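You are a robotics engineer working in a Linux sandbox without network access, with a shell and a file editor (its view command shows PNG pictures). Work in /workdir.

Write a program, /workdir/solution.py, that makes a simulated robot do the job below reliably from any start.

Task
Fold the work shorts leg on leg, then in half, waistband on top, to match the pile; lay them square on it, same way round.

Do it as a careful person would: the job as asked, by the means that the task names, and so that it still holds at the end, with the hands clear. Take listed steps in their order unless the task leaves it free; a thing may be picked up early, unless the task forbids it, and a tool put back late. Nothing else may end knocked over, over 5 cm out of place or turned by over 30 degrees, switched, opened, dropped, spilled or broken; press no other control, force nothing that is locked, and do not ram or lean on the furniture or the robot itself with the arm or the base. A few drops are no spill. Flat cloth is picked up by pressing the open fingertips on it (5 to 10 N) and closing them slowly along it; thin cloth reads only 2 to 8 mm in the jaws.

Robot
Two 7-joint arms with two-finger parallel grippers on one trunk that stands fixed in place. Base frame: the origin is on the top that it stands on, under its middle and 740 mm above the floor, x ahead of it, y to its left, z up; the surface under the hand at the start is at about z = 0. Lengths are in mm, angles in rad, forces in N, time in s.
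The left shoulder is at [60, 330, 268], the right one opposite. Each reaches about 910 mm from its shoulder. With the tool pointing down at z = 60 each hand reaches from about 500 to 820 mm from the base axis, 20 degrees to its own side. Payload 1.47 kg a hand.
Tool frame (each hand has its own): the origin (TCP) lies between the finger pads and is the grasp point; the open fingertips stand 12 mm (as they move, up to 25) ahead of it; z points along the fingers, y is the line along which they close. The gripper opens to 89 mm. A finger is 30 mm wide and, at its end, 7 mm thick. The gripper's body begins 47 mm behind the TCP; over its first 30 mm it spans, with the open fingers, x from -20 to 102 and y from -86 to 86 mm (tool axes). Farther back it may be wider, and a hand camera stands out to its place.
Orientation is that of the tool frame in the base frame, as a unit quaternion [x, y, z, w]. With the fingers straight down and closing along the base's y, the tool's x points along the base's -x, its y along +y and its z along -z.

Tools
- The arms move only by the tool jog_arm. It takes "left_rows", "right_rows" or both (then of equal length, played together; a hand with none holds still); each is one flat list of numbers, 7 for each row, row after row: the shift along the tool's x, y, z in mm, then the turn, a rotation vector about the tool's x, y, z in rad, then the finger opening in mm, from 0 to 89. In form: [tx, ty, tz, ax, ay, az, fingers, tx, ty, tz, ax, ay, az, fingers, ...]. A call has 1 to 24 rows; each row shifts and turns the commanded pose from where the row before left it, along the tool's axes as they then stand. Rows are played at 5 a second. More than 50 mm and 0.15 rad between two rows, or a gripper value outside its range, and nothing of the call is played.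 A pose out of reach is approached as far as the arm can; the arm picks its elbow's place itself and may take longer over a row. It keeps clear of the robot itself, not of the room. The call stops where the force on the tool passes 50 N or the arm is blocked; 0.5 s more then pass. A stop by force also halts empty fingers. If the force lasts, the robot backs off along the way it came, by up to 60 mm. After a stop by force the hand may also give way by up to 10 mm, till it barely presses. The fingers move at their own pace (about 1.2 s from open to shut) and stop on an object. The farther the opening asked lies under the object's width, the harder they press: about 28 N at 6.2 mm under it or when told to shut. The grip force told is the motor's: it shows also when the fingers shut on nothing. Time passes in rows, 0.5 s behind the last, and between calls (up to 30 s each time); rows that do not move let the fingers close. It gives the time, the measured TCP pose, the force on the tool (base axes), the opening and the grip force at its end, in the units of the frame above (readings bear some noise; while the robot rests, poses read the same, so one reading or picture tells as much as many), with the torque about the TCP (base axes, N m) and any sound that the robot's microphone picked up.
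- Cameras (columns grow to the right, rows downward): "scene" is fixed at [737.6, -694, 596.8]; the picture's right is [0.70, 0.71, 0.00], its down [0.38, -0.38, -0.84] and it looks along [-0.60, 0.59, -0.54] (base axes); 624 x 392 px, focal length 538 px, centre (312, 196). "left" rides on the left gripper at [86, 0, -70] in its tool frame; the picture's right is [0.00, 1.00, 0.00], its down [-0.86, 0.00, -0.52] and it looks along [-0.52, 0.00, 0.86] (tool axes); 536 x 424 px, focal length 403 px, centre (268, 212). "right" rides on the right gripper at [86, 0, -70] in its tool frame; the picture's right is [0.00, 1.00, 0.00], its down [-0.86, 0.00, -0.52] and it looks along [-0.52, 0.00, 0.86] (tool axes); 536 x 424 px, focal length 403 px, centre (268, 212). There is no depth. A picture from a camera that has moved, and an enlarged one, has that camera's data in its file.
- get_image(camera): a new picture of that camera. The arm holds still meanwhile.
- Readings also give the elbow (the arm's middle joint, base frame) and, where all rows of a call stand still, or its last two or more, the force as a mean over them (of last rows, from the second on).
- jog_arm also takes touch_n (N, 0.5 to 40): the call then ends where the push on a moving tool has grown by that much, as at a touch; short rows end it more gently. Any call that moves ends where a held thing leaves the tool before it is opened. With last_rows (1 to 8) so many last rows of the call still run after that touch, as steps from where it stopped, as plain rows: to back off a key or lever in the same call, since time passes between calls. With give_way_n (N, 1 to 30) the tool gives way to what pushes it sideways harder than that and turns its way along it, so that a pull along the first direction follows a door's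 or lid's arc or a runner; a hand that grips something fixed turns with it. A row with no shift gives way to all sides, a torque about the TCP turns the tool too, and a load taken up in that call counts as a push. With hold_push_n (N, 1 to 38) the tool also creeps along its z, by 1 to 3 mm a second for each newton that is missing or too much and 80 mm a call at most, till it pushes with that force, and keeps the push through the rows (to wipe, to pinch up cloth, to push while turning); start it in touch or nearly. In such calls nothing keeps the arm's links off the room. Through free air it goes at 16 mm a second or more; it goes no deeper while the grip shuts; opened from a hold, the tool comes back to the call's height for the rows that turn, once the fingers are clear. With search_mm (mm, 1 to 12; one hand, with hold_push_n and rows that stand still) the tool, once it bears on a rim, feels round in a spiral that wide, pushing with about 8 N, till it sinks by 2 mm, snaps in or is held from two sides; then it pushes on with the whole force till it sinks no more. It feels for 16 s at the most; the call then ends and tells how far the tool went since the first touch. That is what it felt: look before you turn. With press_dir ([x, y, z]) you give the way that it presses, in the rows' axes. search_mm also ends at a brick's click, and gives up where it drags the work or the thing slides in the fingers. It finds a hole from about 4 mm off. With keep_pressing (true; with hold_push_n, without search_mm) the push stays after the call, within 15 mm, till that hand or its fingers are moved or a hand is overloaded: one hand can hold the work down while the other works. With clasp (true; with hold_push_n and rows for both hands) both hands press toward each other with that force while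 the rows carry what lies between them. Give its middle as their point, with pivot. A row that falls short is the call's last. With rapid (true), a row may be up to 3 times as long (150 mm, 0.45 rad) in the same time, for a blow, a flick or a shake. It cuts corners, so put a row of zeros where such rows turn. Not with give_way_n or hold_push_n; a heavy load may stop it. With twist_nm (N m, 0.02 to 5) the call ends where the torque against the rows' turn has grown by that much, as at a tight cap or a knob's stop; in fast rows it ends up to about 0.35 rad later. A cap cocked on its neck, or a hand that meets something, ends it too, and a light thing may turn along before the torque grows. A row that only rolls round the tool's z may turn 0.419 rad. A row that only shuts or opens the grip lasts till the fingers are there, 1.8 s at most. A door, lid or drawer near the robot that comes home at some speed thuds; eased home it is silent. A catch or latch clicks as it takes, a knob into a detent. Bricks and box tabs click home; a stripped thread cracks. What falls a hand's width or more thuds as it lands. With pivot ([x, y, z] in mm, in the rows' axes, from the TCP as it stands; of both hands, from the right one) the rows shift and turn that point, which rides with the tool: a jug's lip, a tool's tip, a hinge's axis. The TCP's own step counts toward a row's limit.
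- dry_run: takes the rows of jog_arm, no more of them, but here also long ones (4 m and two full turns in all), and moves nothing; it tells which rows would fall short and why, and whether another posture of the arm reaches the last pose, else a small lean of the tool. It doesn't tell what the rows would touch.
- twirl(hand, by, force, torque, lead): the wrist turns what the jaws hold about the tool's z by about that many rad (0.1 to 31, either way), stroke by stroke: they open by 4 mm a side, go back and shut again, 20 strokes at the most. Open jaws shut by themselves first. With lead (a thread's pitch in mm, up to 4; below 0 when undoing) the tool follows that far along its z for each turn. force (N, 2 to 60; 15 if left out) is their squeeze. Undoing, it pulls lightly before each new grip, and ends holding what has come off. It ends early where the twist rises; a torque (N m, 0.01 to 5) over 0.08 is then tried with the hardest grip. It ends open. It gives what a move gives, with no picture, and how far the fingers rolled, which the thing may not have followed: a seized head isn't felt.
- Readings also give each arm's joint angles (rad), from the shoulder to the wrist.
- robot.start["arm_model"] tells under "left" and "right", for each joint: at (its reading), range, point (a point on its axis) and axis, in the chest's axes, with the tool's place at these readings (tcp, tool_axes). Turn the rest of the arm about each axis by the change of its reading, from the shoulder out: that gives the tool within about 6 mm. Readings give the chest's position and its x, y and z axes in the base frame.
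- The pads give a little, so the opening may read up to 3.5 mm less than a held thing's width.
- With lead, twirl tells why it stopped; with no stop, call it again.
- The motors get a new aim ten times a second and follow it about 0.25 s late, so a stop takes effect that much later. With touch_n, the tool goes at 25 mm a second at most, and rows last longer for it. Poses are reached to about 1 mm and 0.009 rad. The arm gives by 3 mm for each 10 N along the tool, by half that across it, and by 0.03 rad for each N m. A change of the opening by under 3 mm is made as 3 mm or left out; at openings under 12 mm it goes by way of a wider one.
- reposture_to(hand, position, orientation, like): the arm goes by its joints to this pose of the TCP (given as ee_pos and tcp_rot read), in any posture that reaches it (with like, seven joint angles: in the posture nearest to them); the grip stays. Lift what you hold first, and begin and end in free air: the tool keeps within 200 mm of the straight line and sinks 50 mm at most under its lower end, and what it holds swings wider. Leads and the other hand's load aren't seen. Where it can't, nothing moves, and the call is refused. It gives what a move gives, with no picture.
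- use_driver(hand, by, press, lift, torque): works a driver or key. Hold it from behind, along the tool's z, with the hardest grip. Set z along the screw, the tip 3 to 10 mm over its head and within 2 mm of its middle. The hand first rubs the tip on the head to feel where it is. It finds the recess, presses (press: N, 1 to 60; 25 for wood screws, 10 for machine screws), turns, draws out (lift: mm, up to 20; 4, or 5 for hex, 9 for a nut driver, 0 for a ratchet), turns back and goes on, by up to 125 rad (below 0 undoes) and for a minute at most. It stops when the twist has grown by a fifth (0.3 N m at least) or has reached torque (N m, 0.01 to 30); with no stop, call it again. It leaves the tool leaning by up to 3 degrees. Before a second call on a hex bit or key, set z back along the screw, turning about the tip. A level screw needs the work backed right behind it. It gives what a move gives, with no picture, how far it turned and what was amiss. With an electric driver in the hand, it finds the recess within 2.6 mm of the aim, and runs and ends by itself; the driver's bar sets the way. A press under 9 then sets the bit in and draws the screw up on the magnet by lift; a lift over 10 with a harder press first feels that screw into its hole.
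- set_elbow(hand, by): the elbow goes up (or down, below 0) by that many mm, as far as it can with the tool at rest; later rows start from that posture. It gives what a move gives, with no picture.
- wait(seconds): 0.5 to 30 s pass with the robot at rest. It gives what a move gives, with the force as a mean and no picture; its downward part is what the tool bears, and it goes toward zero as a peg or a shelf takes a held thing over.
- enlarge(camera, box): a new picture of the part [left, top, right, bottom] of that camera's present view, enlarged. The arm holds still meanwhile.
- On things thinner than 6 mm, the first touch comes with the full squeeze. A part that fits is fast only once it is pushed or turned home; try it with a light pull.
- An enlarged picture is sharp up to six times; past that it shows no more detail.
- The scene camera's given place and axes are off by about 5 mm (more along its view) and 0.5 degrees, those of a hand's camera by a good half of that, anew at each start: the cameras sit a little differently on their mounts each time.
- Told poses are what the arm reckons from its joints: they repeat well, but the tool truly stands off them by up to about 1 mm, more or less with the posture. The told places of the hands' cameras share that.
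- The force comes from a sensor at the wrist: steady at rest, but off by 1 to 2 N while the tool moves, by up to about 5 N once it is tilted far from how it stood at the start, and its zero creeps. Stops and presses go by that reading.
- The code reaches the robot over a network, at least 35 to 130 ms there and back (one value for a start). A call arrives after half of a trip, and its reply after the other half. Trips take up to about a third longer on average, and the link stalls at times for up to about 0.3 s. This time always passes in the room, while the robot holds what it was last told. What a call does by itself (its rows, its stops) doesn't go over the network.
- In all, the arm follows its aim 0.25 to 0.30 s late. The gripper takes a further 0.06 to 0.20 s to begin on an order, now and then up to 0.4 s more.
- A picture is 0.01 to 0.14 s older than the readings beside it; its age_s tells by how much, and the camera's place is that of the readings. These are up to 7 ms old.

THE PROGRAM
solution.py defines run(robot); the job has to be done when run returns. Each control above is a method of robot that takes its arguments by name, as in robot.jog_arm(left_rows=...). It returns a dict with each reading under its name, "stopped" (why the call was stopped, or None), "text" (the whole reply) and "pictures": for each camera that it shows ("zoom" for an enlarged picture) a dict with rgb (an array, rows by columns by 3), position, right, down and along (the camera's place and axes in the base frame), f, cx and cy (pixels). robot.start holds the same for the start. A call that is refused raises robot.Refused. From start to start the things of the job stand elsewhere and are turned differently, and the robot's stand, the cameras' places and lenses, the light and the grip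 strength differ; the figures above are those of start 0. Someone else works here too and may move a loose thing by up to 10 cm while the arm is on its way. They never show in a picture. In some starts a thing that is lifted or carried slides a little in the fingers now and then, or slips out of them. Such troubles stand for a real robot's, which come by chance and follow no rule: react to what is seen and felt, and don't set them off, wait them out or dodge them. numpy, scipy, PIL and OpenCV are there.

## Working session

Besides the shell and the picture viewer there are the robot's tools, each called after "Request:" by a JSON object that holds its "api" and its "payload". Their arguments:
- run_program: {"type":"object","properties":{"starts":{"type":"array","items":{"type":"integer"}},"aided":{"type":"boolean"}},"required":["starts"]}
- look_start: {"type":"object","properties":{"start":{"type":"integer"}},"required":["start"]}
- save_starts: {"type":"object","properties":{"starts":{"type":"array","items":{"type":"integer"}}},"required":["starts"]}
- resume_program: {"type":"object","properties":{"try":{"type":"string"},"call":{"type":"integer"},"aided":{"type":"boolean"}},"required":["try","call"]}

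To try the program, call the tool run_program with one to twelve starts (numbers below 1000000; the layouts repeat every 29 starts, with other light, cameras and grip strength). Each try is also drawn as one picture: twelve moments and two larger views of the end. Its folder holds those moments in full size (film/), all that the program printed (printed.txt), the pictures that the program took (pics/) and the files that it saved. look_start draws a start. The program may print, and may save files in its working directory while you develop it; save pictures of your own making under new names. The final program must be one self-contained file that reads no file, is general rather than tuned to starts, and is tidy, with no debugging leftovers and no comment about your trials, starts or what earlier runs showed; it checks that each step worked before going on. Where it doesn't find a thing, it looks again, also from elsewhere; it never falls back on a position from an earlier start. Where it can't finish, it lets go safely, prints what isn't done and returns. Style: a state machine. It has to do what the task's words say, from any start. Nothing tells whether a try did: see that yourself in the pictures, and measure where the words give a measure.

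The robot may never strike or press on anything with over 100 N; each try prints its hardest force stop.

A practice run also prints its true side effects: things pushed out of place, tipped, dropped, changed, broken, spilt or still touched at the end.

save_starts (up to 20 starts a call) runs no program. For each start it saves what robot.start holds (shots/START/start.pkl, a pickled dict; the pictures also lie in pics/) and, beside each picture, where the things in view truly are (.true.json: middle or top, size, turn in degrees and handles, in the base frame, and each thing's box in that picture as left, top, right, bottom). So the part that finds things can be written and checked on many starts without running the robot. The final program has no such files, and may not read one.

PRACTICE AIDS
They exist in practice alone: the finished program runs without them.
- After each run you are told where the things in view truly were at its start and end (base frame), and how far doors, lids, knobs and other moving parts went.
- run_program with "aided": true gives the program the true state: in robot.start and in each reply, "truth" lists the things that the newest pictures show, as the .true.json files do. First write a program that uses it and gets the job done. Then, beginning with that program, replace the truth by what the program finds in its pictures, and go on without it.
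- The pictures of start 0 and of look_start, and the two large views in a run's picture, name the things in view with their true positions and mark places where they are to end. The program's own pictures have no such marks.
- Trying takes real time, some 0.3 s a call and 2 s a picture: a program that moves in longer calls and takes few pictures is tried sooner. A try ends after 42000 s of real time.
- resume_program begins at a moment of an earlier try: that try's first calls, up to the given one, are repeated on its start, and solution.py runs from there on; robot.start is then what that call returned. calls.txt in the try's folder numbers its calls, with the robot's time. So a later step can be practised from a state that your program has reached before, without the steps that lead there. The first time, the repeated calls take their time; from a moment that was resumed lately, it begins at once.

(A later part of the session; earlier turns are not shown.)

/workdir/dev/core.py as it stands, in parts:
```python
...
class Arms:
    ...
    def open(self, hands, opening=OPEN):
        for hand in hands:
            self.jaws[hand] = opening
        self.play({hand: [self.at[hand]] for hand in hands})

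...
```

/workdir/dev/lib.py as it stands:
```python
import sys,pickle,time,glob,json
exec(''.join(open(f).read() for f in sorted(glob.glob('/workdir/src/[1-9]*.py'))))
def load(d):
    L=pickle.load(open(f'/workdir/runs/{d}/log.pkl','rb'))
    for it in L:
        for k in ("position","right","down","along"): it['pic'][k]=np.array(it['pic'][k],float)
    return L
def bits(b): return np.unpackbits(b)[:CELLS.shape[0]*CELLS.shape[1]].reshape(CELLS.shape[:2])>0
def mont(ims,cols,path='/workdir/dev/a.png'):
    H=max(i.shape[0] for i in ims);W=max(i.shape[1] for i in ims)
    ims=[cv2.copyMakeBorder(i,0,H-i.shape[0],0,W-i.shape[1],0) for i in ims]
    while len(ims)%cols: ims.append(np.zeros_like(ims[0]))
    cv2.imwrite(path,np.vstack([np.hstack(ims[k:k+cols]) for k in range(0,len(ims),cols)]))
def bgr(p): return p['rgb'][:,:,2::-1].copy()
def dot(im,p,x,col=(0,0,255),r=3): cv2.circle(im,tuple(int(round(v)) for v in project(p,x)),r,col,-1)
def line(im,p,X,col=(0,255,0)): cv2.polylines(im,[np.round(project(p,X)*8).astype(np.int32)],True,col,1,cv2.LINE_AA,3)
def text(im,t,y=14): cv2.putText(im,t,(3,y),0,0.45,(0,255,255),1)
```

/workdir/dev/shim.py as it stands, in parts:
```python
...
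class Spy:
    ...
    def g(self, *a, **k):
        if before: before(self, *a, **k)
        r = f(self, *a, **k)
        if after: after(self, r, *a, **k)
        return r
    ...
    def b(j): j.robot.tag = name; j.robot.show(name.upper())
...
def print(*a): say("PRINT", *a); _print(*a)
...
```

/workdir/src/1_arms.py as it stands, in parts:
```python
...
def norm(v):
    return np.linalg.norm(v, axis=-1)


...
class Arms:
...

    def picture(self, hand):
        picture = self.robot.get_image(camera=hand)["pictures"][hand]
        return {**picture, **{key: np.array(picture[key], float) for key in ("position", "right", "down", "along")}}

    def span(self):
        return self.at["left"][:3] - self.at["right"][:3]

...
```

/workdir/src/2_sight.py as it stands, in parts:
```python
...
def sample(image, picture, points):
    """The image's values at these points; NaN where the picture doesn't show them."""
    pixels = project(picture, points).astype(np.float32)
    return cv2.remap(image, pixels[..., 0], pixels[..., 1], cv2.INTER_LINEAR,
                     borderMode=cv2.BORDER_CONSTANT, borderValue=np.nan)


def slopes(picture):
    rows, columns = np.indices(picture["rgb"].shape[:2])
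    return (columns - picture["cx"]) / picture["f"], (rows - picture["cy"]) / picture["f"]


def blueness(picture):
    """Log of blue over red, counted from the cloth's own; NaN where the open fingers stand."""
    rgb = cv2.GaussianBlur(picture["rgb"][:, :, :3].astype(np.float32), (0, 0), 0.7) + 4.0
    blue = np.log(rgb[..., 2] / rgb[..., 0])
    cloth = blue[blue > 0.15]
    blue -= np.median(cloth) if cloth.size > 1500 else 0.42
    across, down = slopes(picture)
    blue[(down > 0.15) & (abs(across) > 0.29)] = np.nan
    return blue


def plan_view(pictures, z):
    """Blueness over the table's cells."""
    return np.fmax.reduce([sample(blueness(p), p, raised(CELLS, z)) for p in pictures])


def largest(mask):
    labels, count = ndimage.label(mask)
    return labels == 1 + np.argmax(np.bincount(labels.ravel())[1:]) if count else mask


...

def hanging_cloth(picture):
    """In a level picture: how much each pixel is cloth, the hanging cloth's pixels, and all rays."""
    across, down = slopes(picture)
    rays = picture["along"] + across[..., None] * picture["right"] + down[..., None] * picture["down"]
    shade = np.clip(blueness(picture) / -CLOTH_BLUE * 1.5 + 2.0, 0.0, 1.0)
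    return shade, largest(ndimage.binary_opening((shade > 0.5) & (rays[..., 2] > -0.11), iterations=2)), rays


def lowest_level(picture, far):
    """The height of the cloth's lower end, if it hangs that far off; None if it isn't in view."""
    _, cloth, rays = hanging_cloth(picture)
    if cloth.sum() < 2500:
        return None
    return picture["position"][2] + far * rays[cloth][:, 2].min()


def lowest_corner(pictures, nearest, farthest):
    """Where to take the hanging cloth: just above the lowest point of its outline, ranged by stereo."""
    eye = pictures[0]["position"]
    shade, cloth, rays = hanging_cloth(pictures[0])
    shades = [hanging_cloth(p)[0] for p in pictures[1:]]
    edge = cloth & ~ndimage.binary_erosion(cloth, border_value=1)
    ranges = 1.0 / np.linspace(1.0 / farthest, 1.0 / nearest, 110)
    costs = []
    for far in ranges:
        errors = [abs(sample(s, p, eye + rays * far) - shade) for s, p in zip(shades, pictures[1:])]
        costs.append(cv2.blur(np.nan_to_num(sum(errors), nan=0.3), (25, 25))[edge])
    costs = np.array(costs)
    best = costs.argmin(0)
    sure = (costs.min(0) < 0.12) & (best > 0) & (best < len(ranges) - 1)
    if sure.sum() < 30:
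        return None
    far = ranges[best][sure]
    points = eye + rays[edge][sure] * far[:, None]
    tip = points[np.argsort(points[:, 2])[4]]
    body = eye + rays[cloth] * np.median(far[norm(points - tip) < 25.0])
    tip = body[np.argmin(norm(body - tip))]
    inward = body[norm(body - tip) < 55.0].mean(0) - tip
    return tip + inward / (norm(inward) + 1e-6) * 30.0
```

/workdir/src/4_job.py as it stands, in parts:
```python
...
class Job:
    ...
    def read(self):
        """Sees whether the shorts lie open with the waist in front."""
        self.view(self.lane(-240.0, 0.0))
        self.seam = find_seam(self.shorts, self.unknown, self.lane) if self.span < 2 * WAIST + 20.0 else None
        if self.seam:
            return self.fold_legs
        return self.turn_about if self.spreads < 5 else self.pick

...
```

```bash
cd /workdir; cat > /tmp/t.py <<'E'
exec(open('/workdir/dev/lib.py').read())
ims=[]
for d,n in (('018_start11',6),('018_start2',6),('018_start23',12)):
    L=[i for i in load(d) if i['tag']=='hang'][:n]
    for it in L:
        p=it['pic']; sh,c,r=hanging_cloth(p); im=bgr(p); im[c&~ndimage.binary_erosion(c)]=(0,255,0)
        im=cv2.resize(im[::-1,::-1],None,fx=.5,fy=.5); l=lowest_level(p,370); text(im,f"{d[9:]} #{it['call']} {l and round(l)}"); ims.append(im)
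mont(ims,6)
E
python3 /tmp/t.py
```

```text
(no output)
```

View /workdir/dev/a.png

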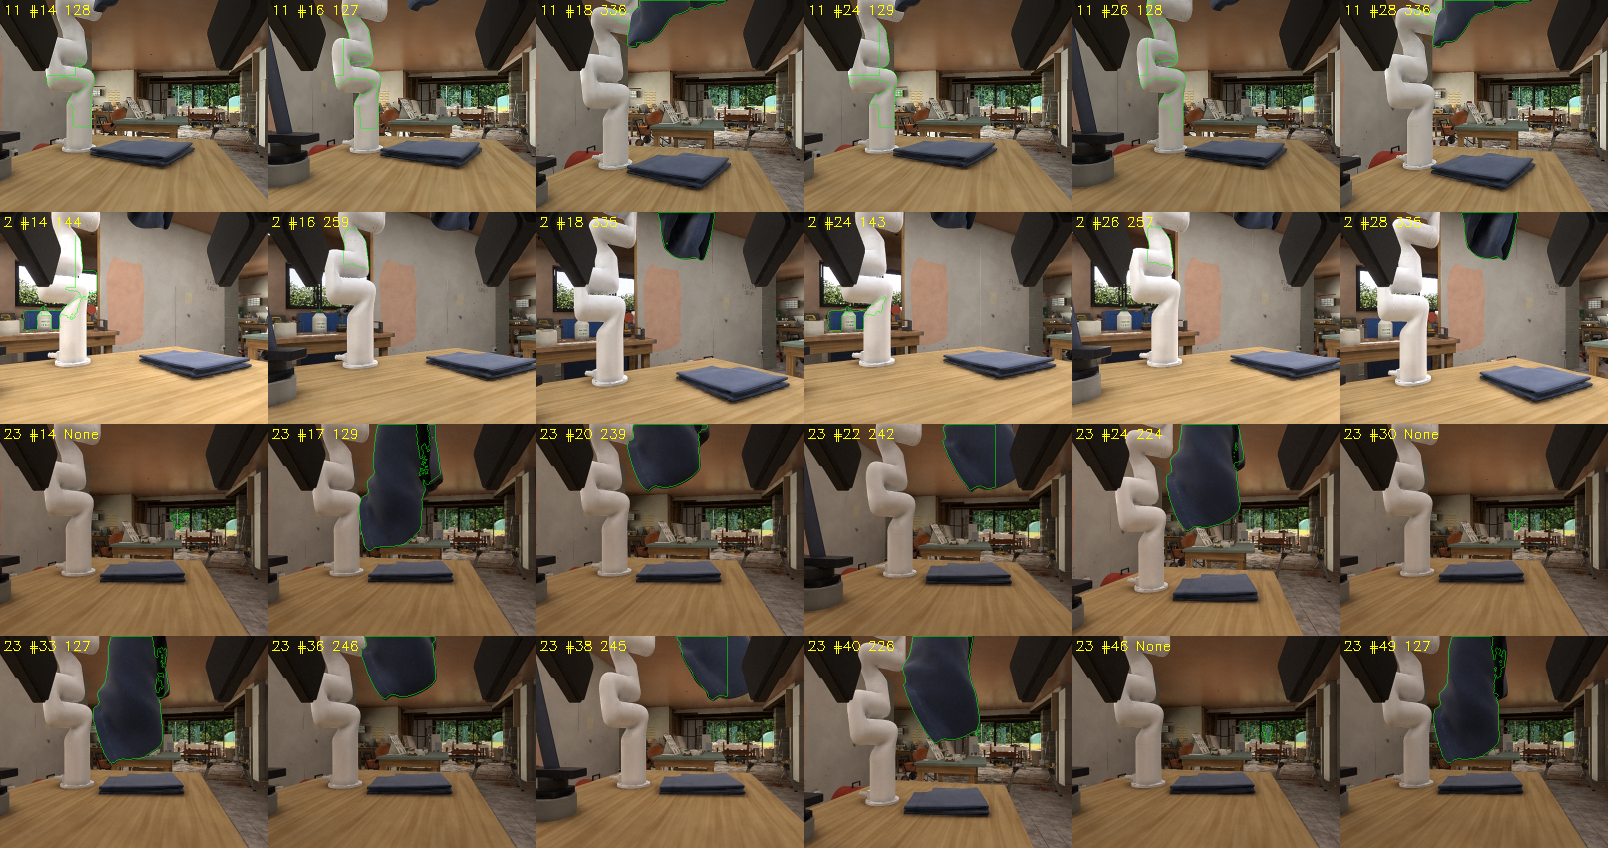

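```bash
cd /workdir; python3 dev/show.py 4 0.7 read,down runs/018_start0 runs/018_start17 runs/018_start8
```

```text
(no output)
```

View /workdir/dev/a.png

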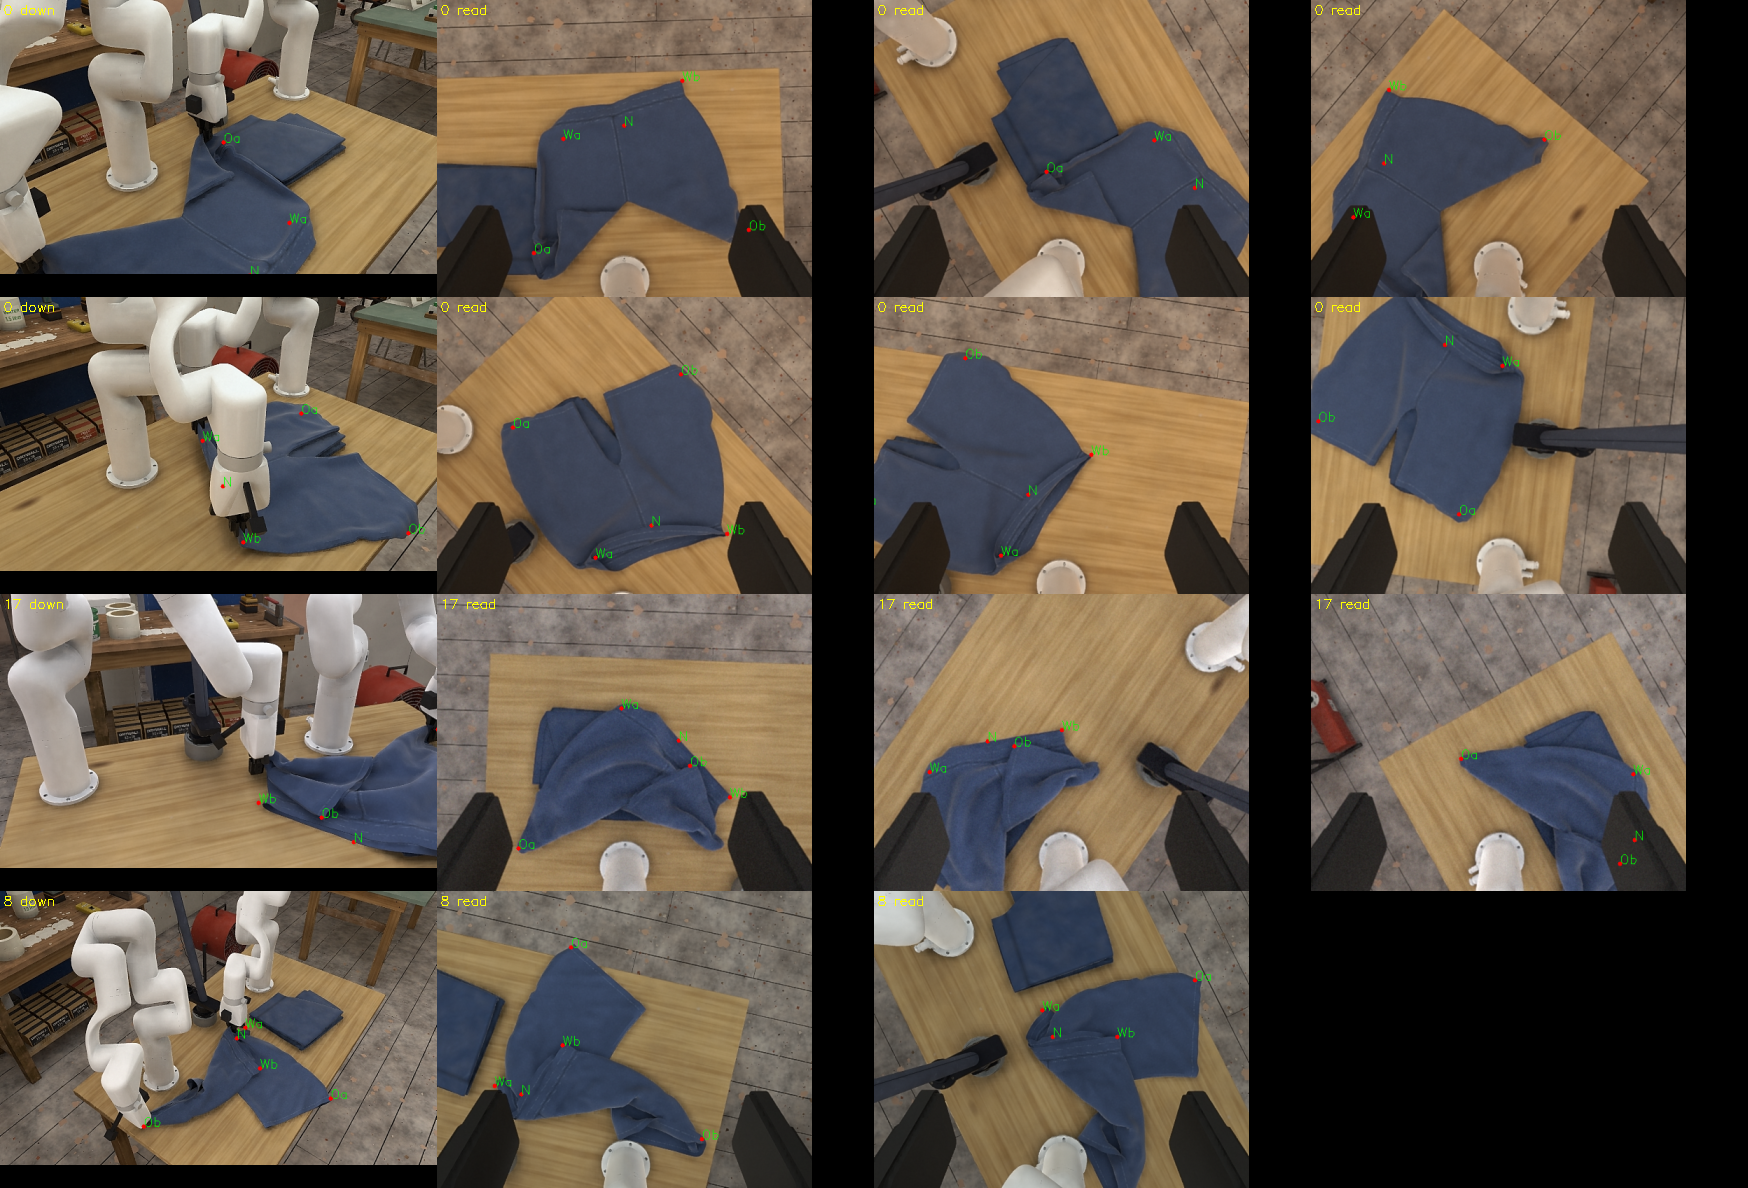

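```bash
cd /workdir
cat dev/kin.py; python3 - <<'E'
import pickle,numpy as np
s=pickle.load(open('/workdir/shots/0/start.pkl','rb'))
for h in ('left','right'):
    m=s['arm_model'][h]; js=m['joints'] if 'joints' in m else m
    print([(j['at'],j['range'],np.round(j['axis'],1).tolist()) for j in js] if isinstance(js,list) else m)
E
cat > /tmp/t.py <<'E'
exec(open('/workdir/dev/lib.py').read())
for s in (17,23,11,0,2,8):
    L=load(f'018_start{s}')
    o=[]
    for it in L[:2]:
        rgb=it['pic']['rgb'][:,:,:3].astype(float)+4; b=np.log(rgb[...,2]/rgb[...,0]); m=b>.15
        o.append(f"cloth {np.median(b[m]):.2f} lum {np.median(rgb[m][:,1]):.0f}")
    for it in [i for i in L if i['tag']=='hang'][2:9:3]:
        rgb=cv2.GaussianBlur(it['pic']['rgb'][:,:,:3].astype(np.float32),(0,0),1)+4; b=np.log(rgb[...,2]/rgb[...,0]); g=rgb[...,1]
        m=largest(ndimage.binary_opening((b>.1)&(g<110),iterations=3)); w=(g>130)&(b>-.15); f=np.zeros_like(m); f[-30:,:40]=1
        o.append(f"| n{m.sum()} b{np.round(np.percentile(b[m],[10,50]),2)} g{np.percentile(g[m],[10,50,98]).round()} white{np.median(b[w]) if w.any() else 0:.2f} fing{np.median(b[f]):.2f},{np.median(g[f]):.0f}")
    print(s,*o)
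E
python3 /tmp/t.py
```

```text
import numpy as np, pickle
from scipy.spatial.transform import Rotation as Rot
def rodr(a, t):
    K = np.array([[0, -a[2], a[1]], [a[2], 0, -a[0]], [-a[1], a[0], 0]])
    return np.eye(3) + np.sin(t) * K + (1 - np.cos(t)) * K @ K
class Chain:
    def __init__(s, m, chest):
        s.at = np.array(m["at"]); s.lim = np.array(m["range"])
        s.pt = np.array(m["point"]) + chest; s.ax = np.array(m["axis"]); s.ax /= np.linalg.norm(s.ax, axis=1)[:, None]
        s.tcp = np.array(m["tcp"]) + chest; s.R0 = np.array(m["tool_axes"]).T
    def fk(s, q):
        R = np.eye(3); t = np.zeros(3); P = []; A = []
        for i in range(7):
            P.append(R @ s.pt[i] + t); A.append(R @ s.ax[i])
            Ri = rodr(s.ax[i], q[i] - s.at[i])
            t = t + R @ (s.pt[i] - Ri @ s.pt[i]); R = R @ Ri
        return R @ s.tcp + t, R @ s.R0, np.array(P), np.array(A)
    def ik(s, p, R, q, ref=None, it=60):
        q = np.array(q, float)
        for _ in range(it):
            x, Q, P, A = s.fk(q)
            e = np.r_[(p - x) / 300, Rot.from_matrix(R @ Q.T).as_rotvec()]
            J = np.vstack([np.cross(A, x - P).T / 300, A.T])
            Ji = J.T @ np.linalg.inv(J @ J.T + 1e-3 * np.eye(6))
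            d = Ji @ e
            if ref is not None: d += 0.1 * (np.eye(7) - Ji @ J) @ (ref - q)
            d *= min(1, 0.4 / max(1e-9, np.abs(d).max()))
            q = np.clip(q + d, s.lim[:, 0] + .03, s.lim[:, 1] - .03)
            if np.abs(d).max() < 1e-3: break
        x, Q, P, A = s.fk(q)
        return q, np.linalg.norm(p - x), Rot.from_matrix(R @ Q.T).magnitude()
def load(i=0):
    s = pickle.load(open(f'/workdir/shots/{i}/start.pkl', 'rb'))
    return {h: Chain(s['arm_model'][h], np.array([0, 0, 268.])) for h in ('left', 'right')}, s
{'at': [0.80756, 0.12497, 0.08639, 1.59226, -0.01082, 1.42436, -2.24764], 'range': [[-3.05433, 3.05433], [-2.02458, 2.05949], [-3.05433, 3.05433], [-0.05236, 3.15905], [-3.05433, 3.05433], [-1.65806, 3.10669], [-3.05433, 3.05433]], 'point': [[60.0, 330.0, 0.0], [60.0, 330.0, 0.0], [85.2, 303.6, 290.8], [117.8, 263.0, 284.2], [337.6, -9.6, 311.1], [337.6, -9.6, 311.1], [385.2, -68.9, 214.1]], 'axis': [[0.0, 0.0, -1.0], [0.7226, 0.6913, 0.0], [-0.0861, 0.09, -0.9922], [0.779, 0.6269, -0.0107], [-0.619, 0.7718, 0.1455], [0.7801, 0.6257, 0.0], [-0.0003, 0.0004, 1.0]], 'slides': [False, False, False, False, False, False, False], 'tcp': [385.2, -69.0, 64.3], 'tool_axes': [[-1.0, 0.0007, -0.0003], [0.0007, 1.0, -0.0004], [0.0003, -0.0004, -1.0]]}
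{'at': [-1.00671, -0.40579, 0.38188, 2.10068, 0.15027, 1.42209, 2.4658], 'range': [[-3.05433, 3.05433], [-2.02458, 2.05949], [-3.05433, 3.05433], [-0.05236, 3.15905], [-3.05433, 3.05433], [-1.65806, 3.10669], [-3.05433, 3.05433]], 'point': [[60.0, -330.0, 0.0], [60.0, -330.0, 0.0], [-1.8, -232.3, 269.2], [38.6, -259.6, 288.5], [319.0, -469.5, 313.5], [319.0, -469.5, 313.5], [378.4, -517.0, 216.5]], 'axis': [[0.0, 0.0, 1.0], [0.845, 0.5347, 0.0], [-0.2111, 0.3336, 0.9188], [0.6011, 0.7855, -0.1471], [0.7718, -0.6184, -0.1482], [0.6254, 0.7803, 0.0009], [0.0006, 0.0007, -1.0]], 'slides': [False, False, False, False, False, False, False], 'tcp': [378.5, -516.9, 66.7], 'tool_axes': [[-1.0, -0.0002, -0.0006], [-0.0002, 1.0, 0.0007], [0.0006, 0.0007, -1.0]]}
17 cloth 0.53 lum 67 cloth 0.46 lum 76 | n13269 b[0.17 0.34] g[23. 49. 83.] white-0.09 fing-0.32,31 | n5303 b[0.14 0.25] g[22. 37. 73.] white-0.10 fing-0.27,33 | n10042 b[0.2  0.39] g[ 38.  61. 105.] white-0.06 fing-0.15,39
23 cloth 0.45 lum 69 cloth 0.36 lum 59 | n14477 b[0.16 0.24] g[32. 39. 59.] white-0.13 fing-0.45,24 | n1824 b[0.11 0.16] g[22. 39. 92.] white-0.13 fing-0.44,24 | n13068 b[0.21 0.27] g[43. 48. 62.] white-0.13 fing-0.48,25
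11 cloth 0.50 lum 67 cloth 0.45 lum 75 | n8737 b[0.2  0.23] g[ 33.  93. 104.] white-0.10 fing-0.33,25 | n8591 b[0.19 0.23] g[ 34.  96. 107.] white-0.10 fing-0.33,25 | n8784 b[0.2  0.24] g[30. 85. 95.] white-0.09 fing-0.34,22
0 cloth 0.40 lum 74 cloth 0.31 lum 70 | n16078 b[0.12 0.15] g[79. 86. 92.] white-0.12 fing-0.69,28 | n23159 b[0.12 0.15] g[ 94.  99. 107.] white-0.12 fing-0.64,35 | n11764 b[0.15 0.2 ] g[45. 50. 68.] white0.01 fing-0.68,30
2 cloth 0.52 lum 79 cloth 0.44 lum 86 | n8105 b[0.17 0.29] g[11. 38. 71.] white-0.12 fing-0.21,16 | n7870 b[0.17 0.27] g[13. 40. 76.] white-0.12 fing-0.20,18 | n7852 b[0.17 0.27] g[12. 40. 75.] white-0.12 fing-0.21,18
8 cloth 0.51 lum 63 cloth 0.49 lum 65 | n15604 b[0.18 0.35] g[27. 47. 76.] white-0.05 fing-0.26,28 | n23646 b[0.19 0.32] g[12. 37. 92.] white-0.08 fing-0.20,24
```

```bash
cd /workdir; python3 - <<'E'
p='src/2_sight.py'; s=open(p).read()
i=s.index('def blueness'); j=s.index('def plan_view')
s=s[:i]+'''def colours(picture):
    """Log of blue over red, and brightness."""
    rgb = cv2.GaussianBlur(picture["rgb"][:, :, :3].astype(np.float32), (0, 0), 0.7) + 4.0
    return np.log(rgb[..., 2] / rgb[..., 0]), rgb[..., 1]


def cloth_tint(picture):
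    """How blue this camera sees the cloth from above; None where it shows too little of it."""
    blue, _ = colours(picture)
    return float(np.median(blue[blue > 0.15])) if picture["along"][2] < -0.7 and (blue > 0.15).sum() > 4000 else None


def blueness(picture):
    """Blue over red, counted from the cloth's own; NaN where the open fingers stand."""
    across, down = slopes(picture)
    return np.where((down > 0.15) & (abs(across) > 0.29), np.nan, colours(picture)[0] - picture["tint"]).astype(np.float32)


'''+s[j:]
i=s.index('def hanging_cloth')
s=s[:i]+'''def hanging_cloth(picture):
    """In a level picture: how much each pixel is cloth, and its ray."""
    across, down = slopes(picture)
    rays = picture["along"] + across[..., None] * picture["right"] + down[..., None] * picture["down"]
    bright = colours(picture)[1]
    least = np.interp(bright, (15.0, 40.0, 110.0, 150.0), (-0.52, -0.42, -0.36, -0.1))
    shade = np.clip((blueness(picture) - least) / 0.12 + 0.5, 0.0, 1.0).astype(np.float32)
    return shade, rays


def hanging_end(picture):
    """The rays to the hanging cloth's lowest point and to the middle of the cloth round it; None if there is none."""
    shade, rays = hanging_cloth(picture)
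    over_pile = rays[..., 2] > (40.0 - picture["position"][2]) / 1150.0
    labels, _ = ndimage.label(ndimage.binary_opening((shade > 0.5) & over_pile, iterations=3))
    above = np.bincount(labels[rays[..., 2] > 0.25], minlength=2)[1:]
    if above.max() < 700:
        return None
    cloth = rays[labels == 1 + np.argmax(above)]
    tip = cloth[cloth[:, 2] < cloth[:, 2].min() + 0.004]
    tip = tip[np.argmin(norm(tip - np.median(tip, 0)))]
    return tip, cloth[norm(cloth - tip) < 0.13].mean(0)


def lowest_corner(main, others):
    """Where to take the hanging cloth: just above its lowest point, ranged by stereo. None if that isn't clear."""
    end = hanging_end(main)
    if end is None:
        return None
    tip, inner = end
    shade, rays = hanging_cloth(main)
    near = (norm(rays - tip) < 0.1) & ~np.isnan(shade)
    weights = np.exp(-(norm(rays[near] - tip) / 0.06) ** 2)
    ranges = 1.0 / np.linspace(1.0 / 680.0, 1.0 / 190.0, 200)
    points = main["position"] + ranges[:, None, None] * rays[near]
    errors = np.array([abs(sample(hanging_cloth(p)[0], p, points) - shade[near]) for p in others])
    cost = np.nan_to_num(errors, nan=0.15).mean(0) @ weights / weights.sum()
    best = np.argmin(cost)
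    if cost[best] > 0.17 or cost[best] > 0.6 * np.median(cost) or best in (0, len(cost) - 1):
        return None
    return main["position"] + ranges[best] * tip + 28.0 * (inner - tip) / (norm(inner - tip) + 1e-9)
'''
open(p,'w').write(s)
p='src/1_arms.py'; s=open(p).read()
i=s.index('    def picture(self'); j=s.index('    def span(self')
s=s[:i]+s[j:]
open(p,'w').write(s)
p='dev/lib.py'; s=open(p).read()
s=s.replace('''    return L
''','''    tint={}
    for it in L:
        p=it['pic']; key=(p['rgb'].shape,round(p['f'],2)); tint[key]=cloth_tint(p) or tint.get(key,.45); p['tint']=tint[key]
    return L
def keys(it):
    t=it['truth']
    return dict(zip(["Oa","Ob","Wb","Wa","N"],np.array(t["own_corners"]+[t["neck"]]))) if t else {}
def near(it,p): return " ".join(f"{n}:{d}" for d,n in sorted((int(norm(v[:len(p)]-p)),n) for n,v in keys(it).items())[:2])
''')
open(p,'w').write(s)
E
cat > /tmp/t.py <<'E'
exec(open('/workdir/dev/lib.py').read())
ims=[]
for s in (17,23,11,0,2,8):
    L=[i for i in load(f'018_start{s}') if i['tag']=='hang']
    tr=[L[k-2:k+1] for k in range(2,len(L)) if L[k]['pic']['position'][2]>215]
    for a,b,c in tr[:2] if s in(11,2,23) else tr:
        g=lowest_corner(c['pic'],[a['pic'],b['pic']])
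        p=c['pic']; sh,_=hanging_cloth(p); im=bgr(p); m=sh>.5; im[m&~ndimage.binary_erosion(m)]=(0,255,0)
        for x in keys(c).values(): dot(im,p,x)
        if g is not None: dot(im,p,g,(0,255,255),5)
        im=cv2.resize(im[::-1,::-1],None,fx=.55,fy=.55); text(im,f"{s} #{c['call']} "+('None' if g is None else near(c,g)+f" z{g[2]:.0f}")); ims.append(im)
mont(ims,6)
E
python3 /tmp/t.py
```

```text
(no output)
```

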